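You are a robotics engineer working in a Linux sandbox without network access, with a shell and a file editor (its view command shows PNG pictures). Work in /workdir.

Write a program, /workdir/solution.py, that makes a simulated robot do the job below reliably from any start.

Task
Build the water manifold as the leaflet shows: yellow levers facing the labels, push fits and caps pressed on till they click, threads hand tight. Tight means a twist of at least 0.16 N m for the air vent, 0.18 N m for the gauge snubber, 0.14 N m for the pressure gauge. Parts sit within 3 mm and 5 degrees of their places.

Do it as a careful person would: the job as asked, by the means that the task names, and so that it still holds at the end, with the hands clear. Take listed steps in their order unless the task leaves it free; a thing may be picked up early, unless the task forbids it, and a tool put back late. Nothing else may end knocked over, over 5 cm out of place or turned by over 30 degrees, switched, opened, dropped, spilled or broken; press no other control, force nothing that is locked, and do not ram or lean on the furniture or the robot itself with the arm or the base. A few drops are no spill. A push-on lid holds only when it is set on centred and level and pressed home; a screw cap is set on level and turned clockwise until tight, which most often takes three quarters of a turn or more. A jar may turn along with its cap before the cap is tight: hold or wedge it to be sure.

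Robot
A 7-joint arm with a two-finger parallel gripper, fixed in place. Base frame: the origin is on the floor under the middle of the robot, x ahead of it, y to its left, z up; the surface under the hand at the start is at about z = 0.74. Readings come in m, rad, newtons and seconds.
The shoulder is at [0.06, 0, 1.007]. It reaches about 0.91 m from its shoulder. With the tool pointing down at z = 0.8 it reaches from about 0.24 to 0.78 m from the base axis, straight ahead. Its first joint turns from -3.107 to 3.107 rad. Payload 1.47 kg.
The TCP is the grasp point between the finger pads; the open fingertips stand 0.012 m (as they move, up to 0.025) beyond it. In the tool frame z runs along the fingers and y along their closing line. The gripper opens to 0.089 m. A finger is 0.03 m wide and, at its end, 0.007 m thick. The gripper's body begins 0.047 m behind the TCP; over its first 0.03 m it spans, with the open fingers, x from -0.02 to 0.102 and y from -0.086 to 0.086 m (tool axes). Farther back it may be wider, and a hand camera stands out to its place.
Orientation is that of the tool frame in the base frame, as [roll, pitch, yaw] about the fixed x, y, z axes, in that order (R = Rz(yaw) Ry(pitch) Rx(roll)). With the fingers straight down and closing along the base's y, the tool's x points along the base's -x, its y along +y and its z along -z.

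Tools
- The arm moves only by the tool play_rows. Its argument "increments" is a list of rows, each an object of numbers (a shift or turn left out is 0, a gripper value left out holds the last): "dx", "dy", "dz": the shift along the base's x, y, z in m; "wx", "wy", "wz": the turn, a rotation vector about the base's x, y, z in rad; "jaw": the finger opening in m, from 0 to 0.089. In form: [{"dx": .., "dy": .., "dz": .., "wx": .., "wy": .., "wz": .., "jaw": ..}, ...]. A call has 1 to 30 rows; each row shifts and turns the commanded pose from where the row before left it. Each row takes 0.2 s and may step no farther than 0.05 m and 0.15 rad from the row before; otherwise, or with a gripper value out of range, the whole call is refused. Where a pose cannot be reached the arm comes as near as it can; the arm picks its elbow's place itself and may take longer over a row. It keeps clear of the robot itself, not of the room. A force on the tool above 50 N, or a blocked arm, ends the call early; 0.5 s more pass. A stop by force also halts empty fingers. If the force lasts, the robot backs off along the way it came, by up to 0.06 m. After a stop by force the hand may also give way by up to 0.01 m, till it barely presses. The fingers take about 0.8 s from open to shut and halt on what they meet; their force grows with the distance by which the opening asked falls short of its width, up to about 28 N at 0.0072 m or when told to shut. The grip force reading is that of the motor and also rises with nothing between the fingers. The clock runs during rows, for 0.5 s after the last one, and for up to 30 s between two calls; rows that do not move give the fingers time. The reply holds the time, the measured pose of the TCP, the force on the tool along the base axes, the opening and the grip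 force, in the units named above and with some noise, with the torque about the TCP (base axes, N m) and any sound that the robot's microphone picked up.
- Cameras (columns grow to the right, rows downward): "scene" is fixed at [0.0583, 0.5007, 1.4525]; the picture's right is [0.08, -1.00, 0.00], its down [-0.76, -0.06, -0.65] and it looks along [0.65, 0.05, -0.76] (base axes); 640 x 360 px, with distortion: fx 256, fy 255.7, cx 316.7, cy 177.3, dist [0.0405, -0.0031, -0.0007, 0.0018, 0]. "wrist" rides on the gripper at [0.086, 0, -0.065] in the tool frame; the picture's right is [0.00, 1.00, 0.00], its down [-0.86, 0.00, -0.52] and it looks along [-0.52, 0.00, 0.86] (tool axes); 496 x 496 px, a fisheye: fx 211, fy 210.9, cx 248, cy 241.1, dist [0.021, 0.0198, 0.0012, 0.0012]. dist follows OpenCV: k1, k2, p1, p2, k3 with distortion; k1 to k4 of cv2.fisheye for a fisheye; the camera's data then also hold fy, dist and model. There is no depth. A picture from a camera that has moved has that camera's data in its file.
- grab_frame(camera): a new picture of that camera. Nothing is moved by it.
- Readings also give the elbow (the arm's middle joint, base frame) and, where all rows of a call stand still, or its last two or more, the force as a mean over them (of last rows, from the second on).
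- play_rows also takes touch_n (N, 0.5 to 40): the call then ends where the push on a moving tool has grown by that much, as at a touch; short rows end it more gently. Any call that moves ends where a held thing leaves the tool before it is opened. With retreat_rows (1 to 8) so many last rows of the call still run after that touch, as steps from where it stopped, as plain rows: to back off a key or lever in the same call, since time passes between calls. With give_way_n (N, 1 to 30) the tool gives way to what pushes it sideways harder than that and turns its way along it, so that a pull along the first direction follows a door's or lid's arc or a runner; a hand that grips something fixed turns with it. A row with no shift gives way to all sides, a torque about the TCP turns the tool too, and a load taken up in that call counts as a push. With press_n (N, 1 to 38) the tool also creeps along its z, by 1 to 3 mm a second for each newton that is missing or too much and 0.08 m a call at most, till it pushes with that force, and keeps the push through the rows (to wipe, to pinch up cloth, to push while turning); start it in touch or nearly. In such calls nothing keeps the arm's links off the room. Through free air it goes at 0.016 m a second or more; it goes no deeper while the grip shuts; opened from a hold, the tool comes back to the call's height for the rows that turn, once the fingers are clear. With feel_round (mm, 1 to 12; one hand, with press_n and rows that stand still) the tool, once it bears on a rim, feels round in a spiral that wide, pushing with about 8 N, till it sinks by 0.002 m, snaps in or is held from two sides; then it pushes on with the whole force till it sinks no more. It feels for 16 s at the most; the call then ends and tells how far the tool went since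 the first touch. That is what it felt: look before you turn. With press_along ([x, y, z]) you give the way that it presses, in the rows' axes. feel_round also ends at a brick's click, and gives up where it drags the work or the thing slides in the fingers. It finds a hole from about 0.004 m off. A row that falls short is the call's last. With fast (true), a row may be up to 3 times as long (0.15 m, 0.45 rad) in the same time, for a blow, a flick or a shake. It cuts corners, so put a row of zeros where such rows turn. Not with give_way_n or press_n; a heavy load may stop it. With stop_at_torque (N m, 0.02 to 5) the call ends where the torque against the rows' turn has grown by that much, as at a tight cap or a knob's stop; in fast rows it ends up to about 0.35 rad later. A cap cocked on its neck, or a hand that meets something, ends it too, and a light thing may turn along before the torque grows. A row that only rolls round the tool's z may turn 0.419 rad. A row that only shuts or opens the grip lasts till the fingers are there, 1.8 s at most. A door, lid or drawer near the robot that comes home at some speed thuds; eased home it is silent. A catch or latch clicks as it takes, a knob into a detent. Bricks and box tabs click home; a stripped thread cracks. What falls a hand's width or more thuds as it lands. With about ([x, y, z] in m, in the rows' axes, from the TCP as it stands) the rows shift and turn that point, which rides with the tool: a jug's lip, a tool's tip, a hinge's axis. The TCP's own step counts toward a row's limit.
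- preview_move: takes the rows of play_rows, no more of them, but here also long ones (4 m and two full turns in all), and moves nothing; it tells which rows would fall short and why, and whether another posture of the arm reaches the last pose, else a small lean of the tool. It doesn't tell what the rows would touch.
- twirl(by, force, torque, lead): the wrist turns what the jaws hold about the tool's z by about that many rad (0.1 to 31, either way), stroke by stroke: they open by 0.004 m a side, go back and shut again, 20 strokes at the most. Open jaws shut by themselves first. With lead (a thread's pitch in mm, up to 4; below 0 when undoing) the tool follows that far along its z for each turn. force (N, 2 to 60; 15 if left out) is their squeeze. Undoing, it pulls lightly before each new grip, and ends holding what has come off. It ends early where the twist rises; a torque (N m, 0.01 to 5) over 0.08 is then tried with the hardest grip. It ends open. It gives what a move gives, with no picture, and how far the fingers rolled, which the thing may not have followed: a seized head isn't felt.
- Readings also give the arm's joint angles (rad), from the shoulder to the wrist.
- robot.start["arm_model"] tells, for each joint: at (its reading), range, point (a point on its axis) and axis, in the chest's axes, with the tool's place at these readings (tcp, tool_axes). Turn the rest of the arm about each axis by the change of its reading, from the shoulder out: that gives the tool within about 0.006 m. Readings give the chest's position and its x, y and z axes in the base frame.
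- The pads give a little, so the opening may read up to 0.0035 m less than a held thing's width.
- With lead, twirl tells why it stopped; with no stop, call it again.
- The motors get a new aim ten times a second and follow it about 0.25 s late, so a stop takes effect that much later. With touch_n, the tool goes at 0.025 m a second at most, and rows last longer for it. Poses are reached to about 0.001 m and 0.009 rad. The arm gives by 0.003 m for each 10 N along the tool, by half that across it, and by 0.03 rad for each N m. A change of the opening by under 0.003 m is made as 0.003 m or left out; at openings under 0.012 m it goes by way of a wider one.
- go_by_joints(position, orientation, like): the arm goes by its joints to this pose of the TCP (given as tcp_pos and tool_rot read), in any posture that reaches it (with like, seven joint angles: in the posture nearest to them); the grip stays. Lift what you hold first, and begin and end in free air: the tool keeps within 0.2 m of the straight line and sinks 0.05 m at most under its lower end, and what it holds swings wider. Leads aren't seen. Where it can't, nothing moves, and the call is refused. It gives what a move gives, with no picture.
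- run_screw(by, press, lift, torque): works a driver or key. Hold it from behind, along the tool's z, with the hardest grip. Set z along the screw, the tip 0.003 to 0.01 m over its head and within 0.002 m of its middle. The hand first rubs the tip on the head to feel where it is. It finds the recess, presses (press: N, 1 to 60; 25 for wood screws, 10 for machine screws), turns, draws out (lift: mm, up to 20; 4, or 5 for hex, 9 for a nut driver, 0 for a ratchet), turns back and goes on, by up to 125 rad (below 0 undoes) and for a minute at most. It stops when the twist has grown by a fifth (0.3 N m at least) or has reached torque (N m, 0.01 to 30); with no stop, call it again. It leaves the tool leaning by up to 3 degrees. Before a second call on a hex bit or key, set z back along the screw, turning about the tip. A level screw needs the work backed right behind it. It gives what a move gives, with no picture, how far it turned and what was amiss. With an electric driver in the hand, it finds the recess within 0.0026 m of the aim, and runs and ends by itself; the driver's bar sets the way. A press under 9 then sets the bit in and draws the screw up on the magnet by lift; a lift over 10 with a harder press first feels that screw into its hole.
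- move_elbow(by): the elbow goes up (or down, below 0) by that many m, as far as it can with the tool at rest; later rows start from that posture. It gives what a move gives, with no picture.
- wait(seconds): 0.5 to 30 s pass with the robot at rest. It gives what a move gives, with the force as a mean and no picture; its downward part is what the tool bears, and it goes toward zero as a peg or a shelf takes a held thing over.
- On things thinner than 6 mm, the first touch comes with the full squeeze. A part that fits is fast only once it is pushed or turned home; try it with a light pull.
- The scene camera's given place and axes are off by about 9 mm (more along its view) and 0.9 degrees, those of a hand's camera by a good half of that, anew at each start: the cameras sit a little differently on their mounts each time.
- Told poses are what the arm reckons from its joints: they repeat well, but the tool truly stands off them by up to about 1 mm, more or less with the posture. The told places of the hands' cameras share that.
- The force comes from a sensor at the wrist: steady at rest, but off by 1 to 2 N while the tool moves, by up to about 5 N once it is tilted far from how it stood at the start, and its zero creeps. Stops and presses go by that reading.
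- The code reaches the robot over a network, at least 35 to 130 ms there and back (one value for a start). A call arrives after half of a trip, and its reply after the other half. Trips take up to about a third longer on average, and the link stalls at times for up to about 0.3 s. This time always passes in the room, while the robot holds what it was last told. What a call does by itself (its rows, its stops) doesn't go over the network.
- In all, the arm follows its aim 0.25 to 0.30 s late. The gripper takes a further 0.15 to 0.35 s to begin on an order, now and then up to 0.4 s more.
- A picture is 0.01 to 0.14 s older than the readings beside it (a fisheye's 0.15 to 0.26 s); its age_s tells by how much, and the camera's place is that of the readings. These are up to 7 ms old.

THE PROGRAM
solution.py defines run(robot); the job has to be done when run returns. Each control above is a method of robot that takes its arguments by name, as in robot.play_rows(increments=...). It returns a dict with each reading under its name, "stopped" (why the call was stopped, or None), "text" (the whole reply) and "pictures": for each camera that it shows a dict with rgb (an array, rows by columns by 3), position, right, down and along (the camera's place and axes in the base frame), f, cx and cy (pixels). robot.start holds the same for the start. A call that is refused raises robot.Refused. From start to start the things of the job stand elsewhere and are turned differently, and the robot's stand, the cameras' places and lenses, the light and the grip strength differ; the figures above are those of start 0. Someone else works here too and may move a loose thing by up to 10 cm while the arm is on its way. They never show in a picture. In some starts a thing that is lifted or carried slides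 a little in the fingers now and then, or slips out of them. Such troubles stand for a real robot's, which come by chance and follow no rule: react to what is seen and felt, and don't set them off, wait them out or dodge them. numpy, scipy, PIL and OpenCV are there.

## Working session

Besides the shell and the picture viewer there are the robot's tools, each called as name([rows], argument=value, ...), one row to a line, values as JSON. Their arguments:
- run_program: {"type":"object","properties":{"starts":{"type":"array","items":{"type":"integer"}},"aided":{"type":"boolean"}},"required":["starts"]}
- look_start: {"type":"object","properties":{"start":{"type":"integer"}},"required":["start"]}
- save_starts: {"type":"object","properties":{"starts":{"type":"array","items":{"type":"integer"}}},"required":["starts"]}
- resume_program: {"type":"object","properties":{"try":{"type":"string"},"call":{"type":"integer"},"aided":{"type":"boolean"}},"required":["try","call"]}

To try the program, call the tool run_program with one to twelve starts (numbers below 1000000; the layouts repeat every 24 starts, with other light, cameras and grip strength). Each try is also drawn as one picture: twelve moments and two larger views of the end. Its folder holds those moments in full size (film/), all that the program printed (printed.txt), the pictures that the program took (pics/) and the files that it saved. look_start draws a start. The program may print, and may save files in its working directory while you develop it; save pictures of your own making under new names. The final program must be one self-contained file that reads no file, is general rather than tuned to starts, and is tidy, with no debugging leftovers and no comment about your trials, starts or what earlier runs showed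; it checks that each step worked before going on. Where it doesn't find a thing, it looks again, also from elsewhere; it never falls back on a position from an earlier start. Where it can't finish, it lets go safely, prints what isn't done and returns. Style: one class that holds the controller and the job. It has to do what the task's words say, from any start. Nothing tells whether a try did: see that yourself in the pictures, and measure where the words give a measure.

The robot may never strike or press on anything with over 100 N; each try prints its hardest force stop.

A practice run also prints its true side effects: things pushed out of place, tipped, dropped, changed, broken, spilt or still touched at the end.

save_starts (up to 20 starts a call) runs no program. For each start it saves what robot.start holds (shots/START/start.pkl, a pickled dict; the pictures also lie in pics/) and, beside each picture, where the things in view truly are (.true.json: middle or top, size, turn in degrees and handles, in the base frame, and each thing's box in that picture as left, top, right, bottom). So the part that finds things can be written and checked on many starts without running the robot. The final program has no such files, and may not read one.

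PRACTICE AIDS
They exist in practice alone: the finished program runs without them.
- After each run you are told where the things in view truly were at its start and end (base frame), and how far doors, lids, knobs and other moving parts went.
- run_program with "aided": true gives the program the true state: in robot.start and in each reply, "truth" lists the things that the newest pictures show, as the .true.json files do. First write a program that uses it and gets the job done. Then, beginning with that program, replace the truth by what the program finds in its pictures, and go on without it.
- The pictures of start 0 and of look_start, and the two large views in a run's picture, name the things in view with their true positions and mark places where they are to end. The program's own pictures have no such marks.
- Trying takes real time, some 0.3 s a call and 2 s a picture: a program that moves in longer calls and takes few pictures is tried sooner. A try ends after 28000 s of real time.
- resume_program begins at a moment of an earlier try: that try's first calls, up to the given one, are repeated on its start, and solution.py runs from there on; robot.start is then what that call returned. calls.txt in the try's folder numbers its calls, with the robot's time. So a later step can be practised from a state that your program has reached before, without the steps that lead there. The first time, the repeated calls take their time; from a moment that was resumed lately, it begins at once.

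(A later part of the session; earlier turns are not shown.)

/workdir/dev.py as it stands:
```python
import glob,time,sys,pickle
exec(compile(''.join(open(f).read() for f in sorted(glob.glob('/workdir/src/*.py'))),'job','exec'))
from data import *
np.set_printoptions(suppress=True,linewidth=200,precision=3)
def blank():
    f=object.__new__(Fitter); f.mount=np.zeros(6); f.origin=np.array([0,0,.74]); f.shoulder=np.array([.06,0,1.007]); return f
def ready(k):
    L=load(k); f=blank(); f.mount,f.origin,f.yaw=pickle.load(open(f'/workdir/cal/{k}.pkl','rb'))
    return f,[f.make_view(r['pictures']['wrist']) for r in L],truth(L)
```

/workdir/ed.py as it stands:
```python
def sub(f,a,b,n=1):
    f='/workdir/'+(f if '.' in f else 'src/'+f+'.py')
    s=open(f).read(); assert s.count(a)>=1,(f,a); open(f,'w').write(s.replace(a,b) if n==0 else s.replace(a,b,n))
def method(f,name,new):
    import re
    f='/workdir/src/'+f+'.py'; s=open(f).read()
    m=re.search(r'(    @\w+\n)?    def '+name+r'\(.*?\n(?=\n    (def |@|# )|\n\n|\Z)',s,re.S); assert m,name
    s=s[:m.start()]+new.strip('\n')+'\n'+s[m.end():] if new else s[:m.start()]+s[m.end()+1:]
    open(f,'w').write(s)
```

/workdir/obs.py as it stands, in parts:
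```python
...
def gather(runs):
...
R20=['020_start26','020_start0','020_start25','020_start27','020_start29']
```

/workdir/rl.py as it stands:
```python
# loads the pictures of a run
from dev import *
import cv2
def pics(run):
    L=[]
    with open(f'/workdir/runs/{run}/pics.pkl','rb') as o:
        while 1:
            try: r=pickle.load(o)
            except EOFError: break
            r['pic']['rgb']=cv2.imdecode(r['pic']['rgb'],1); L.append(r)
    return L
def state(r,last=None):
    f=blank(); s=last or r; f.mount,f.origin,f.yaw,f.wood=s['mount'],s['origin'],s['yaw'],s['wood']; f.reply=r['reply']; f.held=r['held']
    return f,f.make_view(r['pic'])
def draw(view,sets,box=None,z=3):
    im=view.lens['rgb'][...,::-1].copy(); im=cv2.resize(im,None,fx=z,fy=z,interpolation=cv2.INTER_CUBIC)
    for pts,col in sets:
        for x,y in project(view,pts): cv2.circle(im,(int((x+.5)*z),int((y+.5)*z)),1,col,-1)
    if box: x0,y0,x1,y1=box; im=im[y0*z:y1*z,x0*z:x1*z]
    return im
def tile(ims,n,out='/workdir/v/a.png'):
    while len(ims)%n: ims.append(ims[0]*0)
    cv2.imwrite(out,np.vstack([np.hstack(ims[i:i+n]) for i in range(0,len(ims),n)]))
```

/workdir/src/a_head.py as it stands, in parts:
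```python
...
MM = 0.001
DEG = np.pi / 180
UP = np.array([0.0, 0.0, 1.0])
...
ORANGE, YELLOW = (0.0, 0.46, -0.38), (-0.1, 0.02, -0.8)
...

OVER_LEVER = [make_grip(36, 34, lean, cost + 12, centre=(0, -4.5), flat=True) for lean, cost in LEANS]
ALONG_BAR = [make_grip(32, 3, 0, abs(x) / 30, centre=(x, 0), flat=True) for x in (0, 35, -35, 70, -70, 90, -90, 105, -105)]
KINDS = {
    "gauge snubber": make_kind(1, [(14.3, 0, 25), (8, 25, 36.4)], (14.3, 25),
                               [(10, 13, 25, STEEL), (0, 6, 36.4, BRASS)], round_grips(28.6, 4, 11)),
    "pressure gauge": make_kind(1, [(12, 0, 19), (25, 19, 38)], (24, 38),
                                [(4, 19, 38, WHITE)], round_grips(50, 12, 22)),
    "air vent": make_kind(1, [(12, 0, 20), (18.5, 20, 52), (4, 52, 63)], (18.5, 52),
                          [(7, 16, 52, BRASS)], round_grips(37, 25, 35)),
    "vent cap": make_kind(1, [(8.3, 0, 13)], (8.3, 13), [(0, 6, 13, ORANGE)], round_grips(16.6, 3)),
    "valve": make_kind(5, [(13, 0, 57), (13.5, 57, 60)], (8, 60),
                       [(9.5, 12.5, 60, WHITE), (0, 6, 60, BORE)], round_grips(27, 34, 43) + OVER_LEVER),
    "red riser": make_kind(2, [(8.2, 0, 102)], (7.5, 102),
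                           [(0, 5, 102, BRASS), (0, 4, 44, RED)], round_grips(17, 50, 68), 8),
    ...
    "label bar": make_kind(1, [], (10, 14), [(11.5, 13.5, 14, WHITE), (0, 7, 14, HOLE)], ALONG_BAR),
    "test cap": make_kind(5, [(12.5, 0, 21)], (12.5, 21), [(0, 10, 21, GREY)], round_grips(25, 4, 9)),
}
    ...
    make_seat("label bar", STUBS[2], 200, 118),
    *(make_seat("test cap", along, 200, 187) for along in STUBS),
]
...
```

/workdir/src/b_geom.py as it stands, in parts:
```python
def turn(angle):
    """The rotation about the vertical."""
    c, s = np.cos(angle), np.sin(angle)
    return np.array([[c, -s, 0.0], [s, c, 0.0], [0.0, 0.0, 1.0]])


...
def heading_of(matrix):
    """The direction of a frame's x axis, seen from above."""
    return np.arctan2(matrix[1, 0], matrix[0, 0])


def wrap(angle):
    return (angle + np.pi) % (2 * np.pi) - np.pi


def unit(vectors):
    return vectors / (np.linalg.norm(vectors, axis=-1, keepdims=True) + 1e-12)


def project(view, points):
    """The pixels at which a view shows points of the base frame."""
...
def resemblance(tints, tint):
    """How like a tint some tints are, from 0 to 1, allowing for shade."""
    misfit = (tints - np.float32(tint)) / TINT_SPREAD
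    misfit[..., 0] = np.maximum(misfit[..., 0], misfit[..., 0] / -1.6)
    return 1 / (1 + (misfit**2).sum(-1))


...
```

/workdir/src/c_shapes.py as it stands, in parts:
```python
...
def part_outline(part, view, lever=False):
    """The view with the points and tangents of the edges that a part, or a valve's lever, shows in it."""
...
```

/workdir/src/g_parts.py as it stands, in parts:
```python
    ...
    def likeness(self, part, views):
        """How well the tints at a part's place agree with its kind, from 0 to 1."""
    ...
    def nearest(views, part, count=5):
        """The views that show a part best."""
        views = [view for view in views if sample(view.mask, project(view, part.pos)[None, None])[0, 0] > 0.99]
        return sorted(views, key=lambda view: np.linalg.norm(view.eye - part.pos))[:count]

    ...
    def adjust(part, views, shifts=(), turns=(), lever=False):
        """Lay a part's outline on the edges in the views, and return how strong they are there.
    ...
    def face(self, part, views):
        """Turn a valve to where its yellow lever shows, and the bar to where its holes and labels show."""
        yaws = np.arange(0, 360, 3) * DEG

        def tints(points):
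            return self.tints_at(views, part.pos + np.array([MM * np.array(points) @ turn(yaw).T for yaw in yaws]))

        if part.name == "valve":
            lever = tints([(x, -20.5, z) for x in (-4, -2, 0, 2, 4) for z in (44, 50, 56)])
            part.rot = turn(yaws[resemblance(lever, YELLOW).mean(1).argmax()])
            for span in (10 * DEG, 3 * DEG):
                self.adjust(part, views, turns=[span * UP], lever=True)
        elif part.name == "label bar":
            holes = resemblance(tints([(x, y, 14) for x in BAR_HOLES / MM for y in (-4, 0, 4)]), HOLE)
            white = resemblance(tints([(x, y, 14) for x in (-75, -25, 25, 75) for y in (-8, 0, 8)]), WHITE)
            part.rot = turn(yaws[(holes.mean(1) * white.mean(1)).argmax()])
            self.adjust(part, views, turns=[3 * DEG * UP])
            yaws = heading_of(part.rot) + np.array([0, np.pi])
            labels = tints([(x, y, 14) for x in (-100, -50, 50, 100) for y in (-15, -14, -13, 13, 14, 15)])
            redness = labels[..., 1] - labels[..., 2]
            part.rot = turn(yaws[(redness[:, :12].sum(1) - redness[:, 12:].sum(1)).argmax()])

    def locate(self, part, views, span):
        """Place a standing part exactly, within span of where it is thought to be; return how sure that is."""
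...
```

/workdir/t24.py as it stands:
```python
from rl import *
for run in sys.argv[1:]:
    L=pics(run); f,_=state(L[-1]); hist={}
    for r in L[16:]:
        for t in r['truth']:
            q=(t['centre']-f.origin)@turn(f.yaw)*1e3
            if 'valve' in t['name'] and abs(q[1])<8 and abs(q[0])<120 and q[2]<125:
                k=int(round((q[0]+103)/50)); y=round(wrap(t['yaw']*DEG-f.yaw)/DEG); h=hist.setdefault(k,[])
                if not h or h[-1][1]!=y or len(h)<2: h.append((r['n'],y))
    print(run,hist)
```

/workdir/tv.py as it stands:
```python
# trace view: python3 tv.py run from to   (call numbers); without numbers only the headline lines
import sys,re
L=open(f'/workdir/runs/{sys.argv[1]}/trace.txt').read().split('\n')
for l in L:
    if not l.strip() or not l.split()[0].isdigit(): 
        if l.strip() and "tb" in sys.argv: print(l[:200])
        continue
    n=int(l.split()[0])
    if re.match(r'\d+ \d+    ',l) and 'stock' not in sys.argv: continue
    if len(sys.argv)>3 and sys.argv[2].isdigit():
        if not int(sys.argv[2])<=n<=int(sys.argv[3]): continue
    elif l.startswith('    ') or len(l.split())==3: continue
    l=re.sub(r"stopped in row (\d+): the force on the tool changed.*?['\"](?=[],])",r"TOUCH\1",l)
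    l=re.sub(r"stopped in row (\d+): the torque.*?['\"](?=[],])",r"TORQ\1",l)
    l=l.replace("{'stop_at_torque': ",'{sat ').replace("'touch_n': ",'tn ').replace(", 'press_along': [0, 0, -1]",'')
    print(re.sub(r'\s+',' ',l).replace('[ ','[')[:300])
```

```bash
cd /workdir && python3 - <<'E'
from ed import *
sub('a_head','[(14.3, 0, 25), (8, 25, 36.4)], (14.3, 25)','[(14.4, 0, 24), (7.8, 24, 35.5)], (14.3, 25)')
sub('a_head','[(12, 0, 19), (25, 19, 38)], (24, 38)','[(12, 0, 19), (24.5, 19, 33), (23.3, 33, 36)], (24, 38)')
sub('a_head','[(12, 0, 20), (18.5, 20, 52), (4, 52, 63)]','[(12, 0, 18), (18.5, 18, 51.5), (4.5, 51.5, 62.5)]')
sub('a_head','[(8.3, 0, 13)], (8.3, 13)','[(8.5, 0, 12.5)], (8.3, 13)')
sub('a_head','[(13, 0, 57), (13.5, 57, 60)], (8, 60)','[(13.4, 0, 58.7)], (8, 59)')
sub('a_head','[(8.2, 0, 102)], (7.5, 102)','RISER, (7.5, 102)',0)
sub('a_head','[(12.5, 0, 21)], (12.5, 21)','[(12.2, 0, 19)], (12.5, 21)')
sub('a_head','OVER_LEVER =','RISER = [(7.9, 0, 72.5), (8.8, 72.5, 79.5), (7.9, 79.5, 85), (7.3, 85, 100), (5.5, 100, 102)]\nOVER_LEVER =')
sub('a_head','200, 187)','200, 184.5)')
E
cat > t28.py <<'E'
from obs import *
import copy
O=gather(R20); rng=np.random.default_rng(0)
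for key in ('snubber','gauge','air vent','vent cap','valve','riser','bar','test cap'):
    rows=[];neg=[];seat=[]
    for x in O:
        if not x.part.name.endswith(key): continue
        f=x.f
        if x.kind=='hover':
            p=copy.deepcopy(x.part); s=f.adjust(p,[x.view],5*MM*np.eye(3)[:2]); fw=unit((x.view.eye-x.part.pos)*[1,1,0]); d=(p.pos-x.part.pos)*1e3
            rows.append((d@fw,d@np.cross(UP,fw),s,f.likeness(p,[x.view]),s*f.likeness(p,[x.view])))
            for k in range(6):
                p=copy.deepcopy(x.part); p.pos=p.pos+turn(rng.uniform(0,6.3))[:,0]*rng.uniform(.025,.04)*(1+(key=='gauge')); s=f.adjust(p,[x.view],5*MM*np.eye(3)[:2]); neg.append((s,f.likeness(p,[x.view]),s*f.likeness(p,[x.view])))
        if x.kind=='seat':
            p=copy.deepcopy(x.part)
            for span in (12*MM,3*MM): s=f.adjust(p,[x.view],[span*UP,2*MM*p.rot[:,0]])
            seat.append(((p.pos-x.part.pos)[2]*1e3,s,f.likeness(p,[x.view])))
    rows,neg,seat=map(np.array,(rows,neg,seat))
    print(key,len(rows),'hover mean',rows.mean(0)[:2],'max',abs(rows).max(0)[:2],'min s,l,sl',rows.min(0)[2:],'neg max',neg.max(0),'90%',np.percentile(neg,90,0)[2].round(3))
    if len(seat): print('     seat rise',seat[:,0].round(1),'s',seat[:,1].min().round(2),'like',seat[:,2].min().round(2))
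E
python3 t28.py
```

```text
snubber 5 hover mean [0.042 0.027] max [0.96  0.421] min s,l,sl [0.244 0.495 0.127] neg max [0.116 0.474 0.047] 90% 0.022
     seat rise [ 0.2  0.1 -0.5  0.3 -0.2] s 0.26 like 0.76
gauge 5 hover mean [-0.247 -0.365] max [1.43  1.995] min s,l,sl [0.307 0.542 0.173] neg max [0.195 0.676 0.072] 90% 0.02
     seat rise [-1.5 -1.8 -2.1 -1.  -1.7] s 0.3 like 0.89
air vent 5 hover mean [-0.004 -0.294] max [0.873 0.595] min s,l,sl [0.219 0.518 0.133] neg max [0.138 0.52  0.044] 90% 0.027
     seat rise [-1.2 -0.9 -1.7 -0.9 -0.7] s 0.18 like 0.85
vent cap 5 hover mean [-0.054 -0.062] max [0.606 0.249] min s,l,sl [0.354 0.635 0.255] neg max [0.102 0.117 0.01 ] 90% 0.003
     seat rise [-0.9 -1.  -1.8 -0.8 -0.9] s 0.39 like 0.55
valve 25 hover mean [ 0.1   -0.156] max [0.866 1.032] min s,l,sl [0.284 0.404 0.124] neg max [0.192 0.393 0.041] 90% 0.021
     seat rise [ 0.2 -0.7 -0.7  0.6 -0.1 -0.3 -0.6  0.5  0.7 -0.5 -0.4 -0.7  0.4 -0.2 -0.3  0.2  0.8  1.5 -0.  -0.6 -0.1  0.5  0.8] s 0.26 like 0.54
riser 17 hover mean [-0.104 -0.142] max [2.194 1.349] min s,l,sl [0.222 0.183 0.045] neg max [0.191 0.158 0.026] 90% 0.013
     seat rise [ 4.6  2.5 -1.7 -0.4 -1.7 -3.1 -2.2] s 0.27 like 0.45
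bar 3 hover mean [0.247 0.037] max [0.726 0.164] min s,l,sl [0.446 0.402 0.179] neg max [0.264 0.399 0.07 ] 90% 0.061
     seat rise [-1.5 -0.8] s 0.36 like 0.5
test cap 15 hover mean [-0.699 -0.058] max [4.71  3.227] min s,l,sl [-0.029  0.323 -0.009] neg max [0.238 0.721 0.081] 90% 0.023
     seat rise [-0.3 -0.3  0.3  0.1 12.  12. ] s 0.11 like 0.31
```

```bash
cd /workdir && for r in 0 25 27 29; do echo == $r; python3 tv.py 020_start$r | grep -E "TROUBLE in (pick|enter|install|put|press|screw)|LOCATE test" | cut -c1-120; done; python3 tv.py 020_start0 | grep -B2 -A3 "LOCATE test cap -\?0.0" | cut -c1-150
```

```text
== 0
352 710 TROUBLE in pick the red riser isn't where it was
== 25
349 732 TROUBLE in pick the red riser isn't where it was
366 777 TROUBLE in enter the red riser doesn't go on
461 939 TROUBLE in put_down the arm was stopped: stopped in row 1: the force on the tool passed its limit at 50 N (the r
464 945 TROUBLE in put_down the arm was stopped: stopped in row 6: the force on the tool passed its limit at 50 N (the r
468 953 LOCATE test cap 0.33 [0.8 -0.5 0. ]
475 965 TROUBLE in pick the label bar isn't between the fingers
480 974 LOCATE test cap 0.22 [1.5 -0.2 0. ]
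501 998 TROUBLE in install the test cap isn't on its seat
506 1008 LOCATE test cap 0.15 [0.5 0.1 0. ]
525 1035 LOCATE test cap 0.14 [0.8 -0.4 0. ]
550 1067 LOCATE test cap 0.30 [0.4 -0.2 0. ]
== 27
== 29
340 745 TROUBLE in pick the red riser isn't where it was
345 754 TROUBLE in pick the red riser isn't where it was
388 848 TROUBLE in enter the blue riser doesn't go on
415 903 TROUBLE in enter the blue riser doesn't go on
443 941 TROUBLE in put_down the spot isn't free
452 951 TROUBLE in put_down the spot isn't free
456 959 LOCATE test cap 0.30 [0.2 -0.4 0. ]
460 969 TROUBLE in pick the label bar isn't between the fingers
465 978 LOCATE test cap 0.15 [-0.2 0.2 0. ]
497 1022 LOCATE test cap 0.00 [-2.3 -6.1 0. ]
497 1022 TROUBLE in pick the test cap isn't where it was
502 1030 LOCATE test cap 0.02 [-1.1 -1.2 0. ]
502 1030 TROUBLE in pick the test cap isn't where it was
507 1039 LOCATE test cap 0.03 [-7.2 0.2 0. ]
507 1039 TROUBLE in pick the test cap isn't where it was
```

```bash
cd /workdir && cat > t29.py <<'E'
# things that moved on the bench while not in the hand
from rl import *
for run in sys.argv[1:]:
    L=pics(run); f,_=state(L[-1]); known=[]
    for r in L:
        for t in r['truth'] or []:
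            q=(t['centre']-f.origin)@turn(f.yaw)*1e3
            if r['held'] and np.linalg.norm(t['centre']-np.array(r['reply']['tcp_pos']))<.12: continue
            if abs(q[1])<8 and abs(q[0])<120 and q[2]>70: continue
            if not any(k[0]==t['name'] and np.linalg.norm(k[1]-q)<3 and abs(k[2]-t['tilt'])<4 for k in known):
                known.append((t['name'],q,t['tilt']))
                if r['n']>50: print(run,r['n'],t['name'],q.round(),'tilt',t['tilt'])
E
python3 t29.py 020_start0 020_start25 020_start26 020_start27 020_start29;  python3 tv.py 020_start29 | grep -E "MOVE fit test" | cut -c1-120; python3 tv.py 020_start27 | tail -5 | cut -c1-200;  tail -3 runs/020_start27/printed.txt; tail -3 runs/020_start0/printed.txt
```

```text
020_start25 381 red riser [  11. -148.   51.] tilt 0
020_start25 468 label bar [-183. -195.    7.] tilt 0
020_start25 468 red riser [  -9. -192.    9.] tilt 89
020_start25 468 red riser [-246. -267.   59.] tilt 13
020_start26 350 push-fit valve [ -88. -228.   30.] tilt 0
020_start26 517 test cap [  91. -106.   10.] tilt 180
020_start29 403 blue riser [  42. -159.   51.] tilt 0
020_start29 429 blue riser [ 138. -147.   51.] tilt 0
020_start29 437 blue riser [  30. -205.    9.] tilt 89
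020_start29 456 label bar [ 129. -225.   23.] tilt 7
020_start29 456 blue riser [  21. -203.    9.] tilt 89
020_start29 456 test cap [  50. -255.   10.] tilt 0
020_start29 456 blue riser [ 128. -195.    9.] tilt 90
452 951 MOVE fit test cap [153. -270.5 0. ] yaw 44.9 tilt 0.0 > [-103. 0. 187.] lean 25 h 4 ahead 0 flat 0 head -23 cost
462 974 MOVE fit test cap [153.2 -270.8 0. ] yaw 44.9 tilt 0.0 > [-53. 0. 187.] lean 25 h 4 ahead 0 flat 0 head -23 cost
494 1017 MOVE fit test cap [51.3 -235.8 0. ] yaw 44.9 tilt 0.0 > [-3. -0. 187.] lean 25 h 4 ahead 0 flat 0 head -8 cost 
499 1026 MOVE fit test cap [49.1 -241.9 0. ] yaw 44.9 tilt 0.0 > [47. -0. 187.] lean 25 h 4 ahead 0 flat 0 head -8 cost 
504 1035 MOVE fit test cap [48. -243.2 0. ] yaw 44.9 tilt 0.0 > [97. 0. 187.] lean 25 h 4 ahead 0 flat 0 head -8 cost 0.
265 643 TRUE push-fit valve off [-2.2 0.6 -0.9] yaw 0.0 tilt 0
265 643 HOLD valve str 0 foot fw 0.1 up 0.2 tilt 0.1 yaw -0.1
281 659 INSPECT ('valve [-2.9 0. 58.6] yaw -0.4 tilt 0.0', 'rise 0.6', '0.36') clicked True
281 659 MOVE fit valve [-248.6 -13.3 0. ] yaw -100.0 tilt 0.0 > [47. -0. 58.] lean 25 h 34 ahead 0 flat 0 head -100 cost 3.9
284 667 LOCATE valve 0.24 [0.2 -0.4 0. ]
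Refused: it found no way there; nothing moved

real 720 s
IndexError: list index out of range

real 815 s
```

```bash
cd /workdir && python3 tv.py 020_start26 387 400 | cut -c1-260; python3 tv.py 020_start26 411 420 | cut -c1-260; python3 tv.py 020_start26 314 330 | cut -c1-200
```

```text
 387 824.1 1 foot [-103. 0.3 123.3] e [0. 0.2 0.3] F [0.2 0. -0.2] T 0.04 g 17.2 j3 -0.1 
 388 825.4 1 {tn 4} foot [-102.8 0.4 115.9] e [0.2 0.3 18.2] F [0.3 0. -0.2] T 0.04 g 17.2 j3 -0.1 ["TOUCH1]
 389 828.7 2 {'press_n': 9, 'feel_round': 4} foot [-102.8 1.6 99.3] e [0.3 1.4 -16.6] F [0.2 0.1 0.7] T 0.04 g 17.2 j3 -0.0 ['the tool went since the first touch: [0.0, 0.0003, -0.0167]', 'stopped in row 2: it sank and bears again, or is held from two sides; t
389 829 press
 390 829.6 1 foot [-102.8 1.8 99.2] e [0. 0.1 4.4] F [-0.5 -2.1 5.3] T 0.05 g 17.2 j3 -0.0 
 391 830.5 1 foot [-102.4 2.3 98.9] e [0.4 0.6 8.1] F [-0.9 -3.2 9.7] T 0.04 g 17.2 j3 -0.0 
 392 831.4 1 foot [-101.8 3.4 98.8] e [0.8 1.6 11.8] F [-1.1 -3. 13.4] T 0.04 g 16.8 j3 -0.0 
 393 832.2 1 foot [-101.6 4.5 98.9] e [1.1 2.9 15.2] F [-1. -3.3 16.5] T 0.03 g 16.8 j3 -0.0 
 394 833.1 1 foot [-101.5 4.8 97.8] e [1.1 2.8 16.8] F [-1.5 -2.9 18.4] T 0.01 g 16.8 j3 -0.0 ['heard: snap']
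 395 834.0 1 foot [-101.5 4.6 97.8] e [0. -0.5 -0. ] F [-0.1 -0.2 1.1] T 0.04 g 16.8 j3 -0.0 
 396 835.3 1 tcp [-104.6 -2.9 176.7] e [0. -0.4 -0.1] F [0.2 0.2 0.2] T 0.04 g 26.8 j3 -0.0 
 397 836.4 1 tcp [-104.2 -2.5 185.2] e [0.4 -0. 0.1] F [0.4 0.2 0. ] T 0.05 g 26.8 j3 -0.0 
 398 839.5 8 tcp [-102.9 -145.3 222.4] e [0.1 0.1 0.2] F [0.2 0. 0. ] T 0.04 g 88.8 j3 0.1 
400 841 INSPECT ('red riser [-101.5 0. 87.8] yaw 0.0 tilt 0.0', 'rise -10.2', '0.20') clicked True
400 841 MOVE fit red riser [-191.6 -131.4 8. ] yaw 0.0 tilt 0.0 > [-53. 0. 98.] lean 25 h 50 ahead 0 flat 0 head -75 cost 1.3
400 841 pick
 411 858.7 1 foot [-52.8 -0.1 123.2] e [-0.1 -0.2 0.2] F [0. 0.5 -0.3] T 0.02 g 17.2 j3 0.2 
 412 860.0 1 {tn 4} foot [-52.6 0.4 117.8] e [0.1 0.3 20. ] F [0.1 0.3 0.7] T 0.03 g 17.2 j3 0.2 ["TOUCH1]
 413 868.4 2 {'press_n': 9, 'feel_round': 4} foot [-57.5 0.6 99.3] e [-4.9 2.3 -18.5] F [-0.1 0.3 1.1] T 0.02 g 17.2 j3 0.2 ['the tool went since the first touch: [-0.0052, 0.002, -0.0185]', 'stopped in row 2: it sank and bears again, or is held from two sides
413 868 press
 414 869.3 1 foot [-57.4 0.7 99.2] e [-0.1 0. 4.7] F [-0.8 -1.8 5.8] T 0.0 g 17.2 j3 0.2 
 415 870.1 1 foot [-56.9 1. 99. ] e [0.2 0.5 8.5] F [-1.2 -3.9 10.5] T 0.0 g 17.2 j3 0.2 
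 416 871.0 1 foot [-56.7 1.3 98.9] e [0.4 1.2 12.2] F [-1.1 -4.3 14.7] T -0.03 g 17.2 j3 0.2 
 417 871.9 1 foot [-56.5 1. 98. ] e [0.8 1.1 14.2] F [-0.5 -2.9 15.1] T 0.0 g 16.8 j3 0.2 ['heard: snap']
 418 872.8 1 foot [-56.5 0.9 98.1] e [-0. -0.1 0.1] F [-0.3 0. 1.2] T 0.01 g 16.8 j3 0.2 
 419 874.1 1 tcp [-62.7 -0.8 176.2] e [-0. -0.1 -0. ] F [0. 0.4 0. ] T 0.03 g 26.8 j3 0.2 
 420 875.7 2 tcp [-62.7 -0.6 235.7] e [-0. 0.1 -0.3] F [-0.1 0.3 -0.1] T 0.03 g 26.8 j3 0.2 
 314 714.6 1 foot [47.2 0.3 81.5] e [0.3 0. 0. ] F [-0.2 0.3 0.3] T 0.02 g 26.8 j3 0.0 
 315 716.1 1 {tn 4} foot [46.5 1. 72.5] e [-0.4 0.6 14.5] F [0. 1.1 0.1] T 0.02 g 26.8 j3 0.0 ["TOUCH1]
315 716 press
 316 717.0 1 foot [46.6 0.8 71.7] e [-0.1 0.2 3.2] F [-1.8 0.1 4.4] T 0.02 g 26.8 j3 0.0 
 317 717.8 1 foot [46.8 2.2 70.1] e [0.3 1.4 5.6] F [-1.6 -0.2 6.9] T 0.02 g 26.8 j3 0.0 
 318 718.7 1 foot [46.5 1.6 64.2] e [0.2 0.8 3.7] F [-1.2 0.5 5.1] T 0.01 g 26.8 j3 0.0 
 319 719.6 1 foot [46.6 1.8 63.9] e [0.3 0.8 7.4] F [-1.7 -1.5 9.3] T 0.02 g 26.8 j3 0.0 
 320 720.5 1 foot [46.8 2.5 63.8] e [0.6 1.3 11.2] F [-2.6 -2.3 13.9] T 0.02 g 26.8 j3 0.0 
 321 721.4 1 foot [47. 3.1 63.7] e [1. 1.9 14.3] F [-3.3 -3.1 16.9] T -0.01 g 26.8 j3 0.0 
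 322 722.3 1 foot [47. 3.3 62.9] e [1.5 2.5 16.2] F [-2.9 -2.7 17.9] T -0.05 g 26.8 j3 0.0 
 323 723.1 1 foot [46.7 2.9 59.2] e [1.5 2.5 15. ] F [-1.4 -1.3 16.1] T -0.04 g 26.4 j3 0.0 
 324 724.0 1 foot [47.3 2.9 57.6] e [2.2 2.7 16.2] F [-0.9 -0.9 17.5] T -0.02 g 26.0 j3 0.0 
 325 724.9 1 foot [47.2 3.2 57.5] e [2.3 2.9 18.7] F [-2.2 -2.5 20.3] T 0.01 g 26.0 j3 0.0 
 326 725.8 1 foot [47.4 2.7 52.3] e [2.7 3. 15.6] F [-1.2 -1.2 16.4] T 0.0 g 26.0 j3 0.0 ['heard: snap']
 327 726.7 1 foot [47.3 2.8 52.2] e [0. -0.1 -0.1] F [0. 0.4 1.1] T 0.0 g 26.0 j3 0.0 
 328 727.7 1 tcp [46.1 -1.9 123.3] e [0. -0.1 -0.2] F [-0.3 0. 0.9] T 0.02 g 35.6 j3 0.0 
 329 729.6 1 tcp [46.1 -1.5 150.2] e [0. 0.3 -1.6] F [-0.3 0.1 1. ] T 0.01 g 35.6 j3 0.0 
 330 733.5 8 tcp [47. -145.7 140.2] e [0. -0.3 -0. ] F [-0.4 0. 1.1] T 0.02 g 88.8 j3 0.3 
```

```bash
cd /workdir && python3 t24.py 020_start26 020_start25 020_start29 020_start0; cat > t30.py <<'E'
from obs import *
import copy
for run in R20:
    L=pics(run); f,_=state(L[-1]); views=[state(r,L[-1])[1] for r in L[:16]]; out=[]
    T={}
    for r in L[:16]:
        for t in r['truth']:
            if 'valve' in t['name']: T[tuple(t['centre'])]=t
    for t in T.values():
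        R=turn(t['yaw']*DEG); p=Record(name='valve',pos=np.r_[(np.array(t['centre'])+R@[0,.0045,0])[:2],.74],rot=np.eye(3))
        f.locate(p,views,2*MM); vs=f.nearest(views,p); f.face(p,vs); e=wrap(heading_of(p.rot)-t['yaw']*DEG)/DEG; out.append(round(e,1))
        if abs(e)>6:
            q=copy.deepcopy(p); q.rot=R; ims=[]
            for v in vs:
                x,y=project(v,p.pos+.04*UP).astype(int); ims.append(draw(v,[(part_outline(p,v,1)[1],(0,0,255)),(part_outline(q,v,1)[1],(0,255,0))][:1],(max(0,x-35),max(0,y-35),max(0,x-35)+70,max(0,y-35)+70),4))
            tile(ims,5)
    print(run,out)
E
python3 t30.py
```

```text
020_start26 {0: [(229, 2), (246, -2)], 1: [(256, -3), (273, -3), (423, -4)], 2: [(283, 0), (301, -1)], 3: [(313, 0), (332, 7)], 4: [(359, 0), (376, -1)]}
020_start25 {0: [(215, -1), (232, -3)], 1: [(242, 0), (262, -4), (372, -7)], 2: [(274, 0), (289, -4)], 3: [(299, 0), (317, -3), (428, -8)], 4: [(330, 0), (346, -1), (452, -5)]}
020_start29 {0: [(211, 0), (227, 0)], 1: [(239, 1), (257, 1)], 2: [(267, 1), (284, 0), (371, -4)], 3: [(294, -1), (310, 3), (395, 0)], 4: [(322, 0), (337, -8), (421, -10)]}
020_start0 {0: [(209, 0), (230, -2)], 1: [(240, 22), (258, 12), (379, 8)], 2: [(268, 2), (291, -8)], 3: [(301, 0), (318, -1)], 4: [(329, 0), (349, -5)]}
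020_start26 [np.float64(-0.3), np.float64(1.0), np.float64(-0.0), np.float64(-0.7), np.float64(0.5)]
020_start0 [np.float64(0.1), np.float64(-1.0), np.float64(0.3), np.float64(-7.5), np.float64(0.1)]
020_start25 [np.float64(-0.2), np.float64(0.0), np.float64(0.2), np.float64(0.8), np.float64(0.1)]
020_start27 [np.float64(0.3), np.float64(1.3), np.float64(0.4), np.float64(-0.1), np.float64(-0.8)]
020_start29 [np.float64(-1.4), np.float64(0.3), np.float64(0.0), np.float64(0.8), np.float64(0.2)]
```

View /workdir/v/a.png

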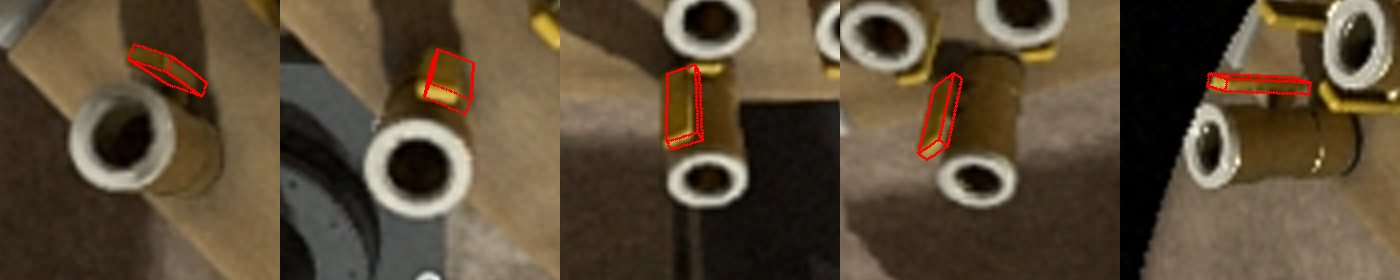

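```bash
cd /workdir && python3 - <<'E'
from ed import *
sub('g_parts','''            part.rot = turn(yaws[resemblance(lever, YELLOW).mean(1).argmax()])
            for span in (10 * DEG, 3 * DEG):
                self.adjust(part, views, turns=[span * UP], lever=True)
''','''            yellowest = yaws[resemblance(lever, YELLOW).mean(1).argmax()]
            trials = [Record(name=part.name, pos=part.pos, rot=turn(yellowest + k * 12 * DEG)) for k in range(-3, 4)]
            part.rot = max(trials, key=lambda trial: self.adjust(trial, views, turns=[7 * DEG * UP], lever=True)).rot
            self.adjust(part, views, turns=[3 * DEG * UP], lever=True)
''')
E
python3 t30.py | sed 's/np.float64//g'; cat > t31.py <<'E'
from obs import *
import copy
for run in R20:
    by={r['n']:r for r in pics(run)}; out=[]
    for x in gather([run]):
        if x.kind=='hover' and x.part.name=='valve':
            t=min(by[x.n]['truth'],key=lambda t:np.linalg.norm(t['centre']-x.part.pos-.03*UP)); p=copy.deepcopy(x.part); x.f.face(p,[x.view])
            out.append(round(float(wrap(heading_of(p.rot)-t['yaw']*DEG)/DEG),1))
    print(run,out)
E
python3 t31.py; cat t21.py | head -30
```

```text
020_start26 [(-0.2), (1.0), (0.4), (-0.7), (0.5)]
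020_start0 [(0.1), (-1.0), (0.5), (-1.0), (0.2)]
020_start25 [(-0.2), (0.0), (0.2), (0.8), (0.1)]
020_start27 [(0.3), (1.3), (0.4), (-0.1), (-0.8)]
020_start29 [(-1.4), (0.3), (0.2), (0.7), (0.2)]
020_start26 [-1.1, 2.0, -0.7, -0.0, -3.6, 2.3]
020_start0 [2.1, 1.4, -1.4, -1.4, -0.4]
020_start25 [-0.1, 0.2, 35.3, 3.5, -1.2]
020_start27 [-0.5, -0.1, 0.6, 1.1]
020_start29 [1.9, 0.4, -0.7, -2.5, -3.2]
from rl import *
Fitter.find_parts.__globals__['SURE']=0.0
def go(name,f,V):
    f.map_bench(V); want={n:k.count+1 for n,k in KINDS.items()}
    P=f.find_parts(V,want); o=''
    for n,k in KINDS.items():
        s=[p.sureness for p in P if p.name==n]+[0]*6; o+=' %s %.2f/%.2f'%(n.replace(' ','')[:4],s[k.count-1],s[k.count])
    print(name,o,flush=True)
for a in sys.argv[1:]:
    if a.isdigit(): f,V,_=ready(int(a))
    else: L=pics(a); f,_=state(L[17]); V=[f.make_view(r['pic']) for r in L[:16]]
    go(a,f,V)
```

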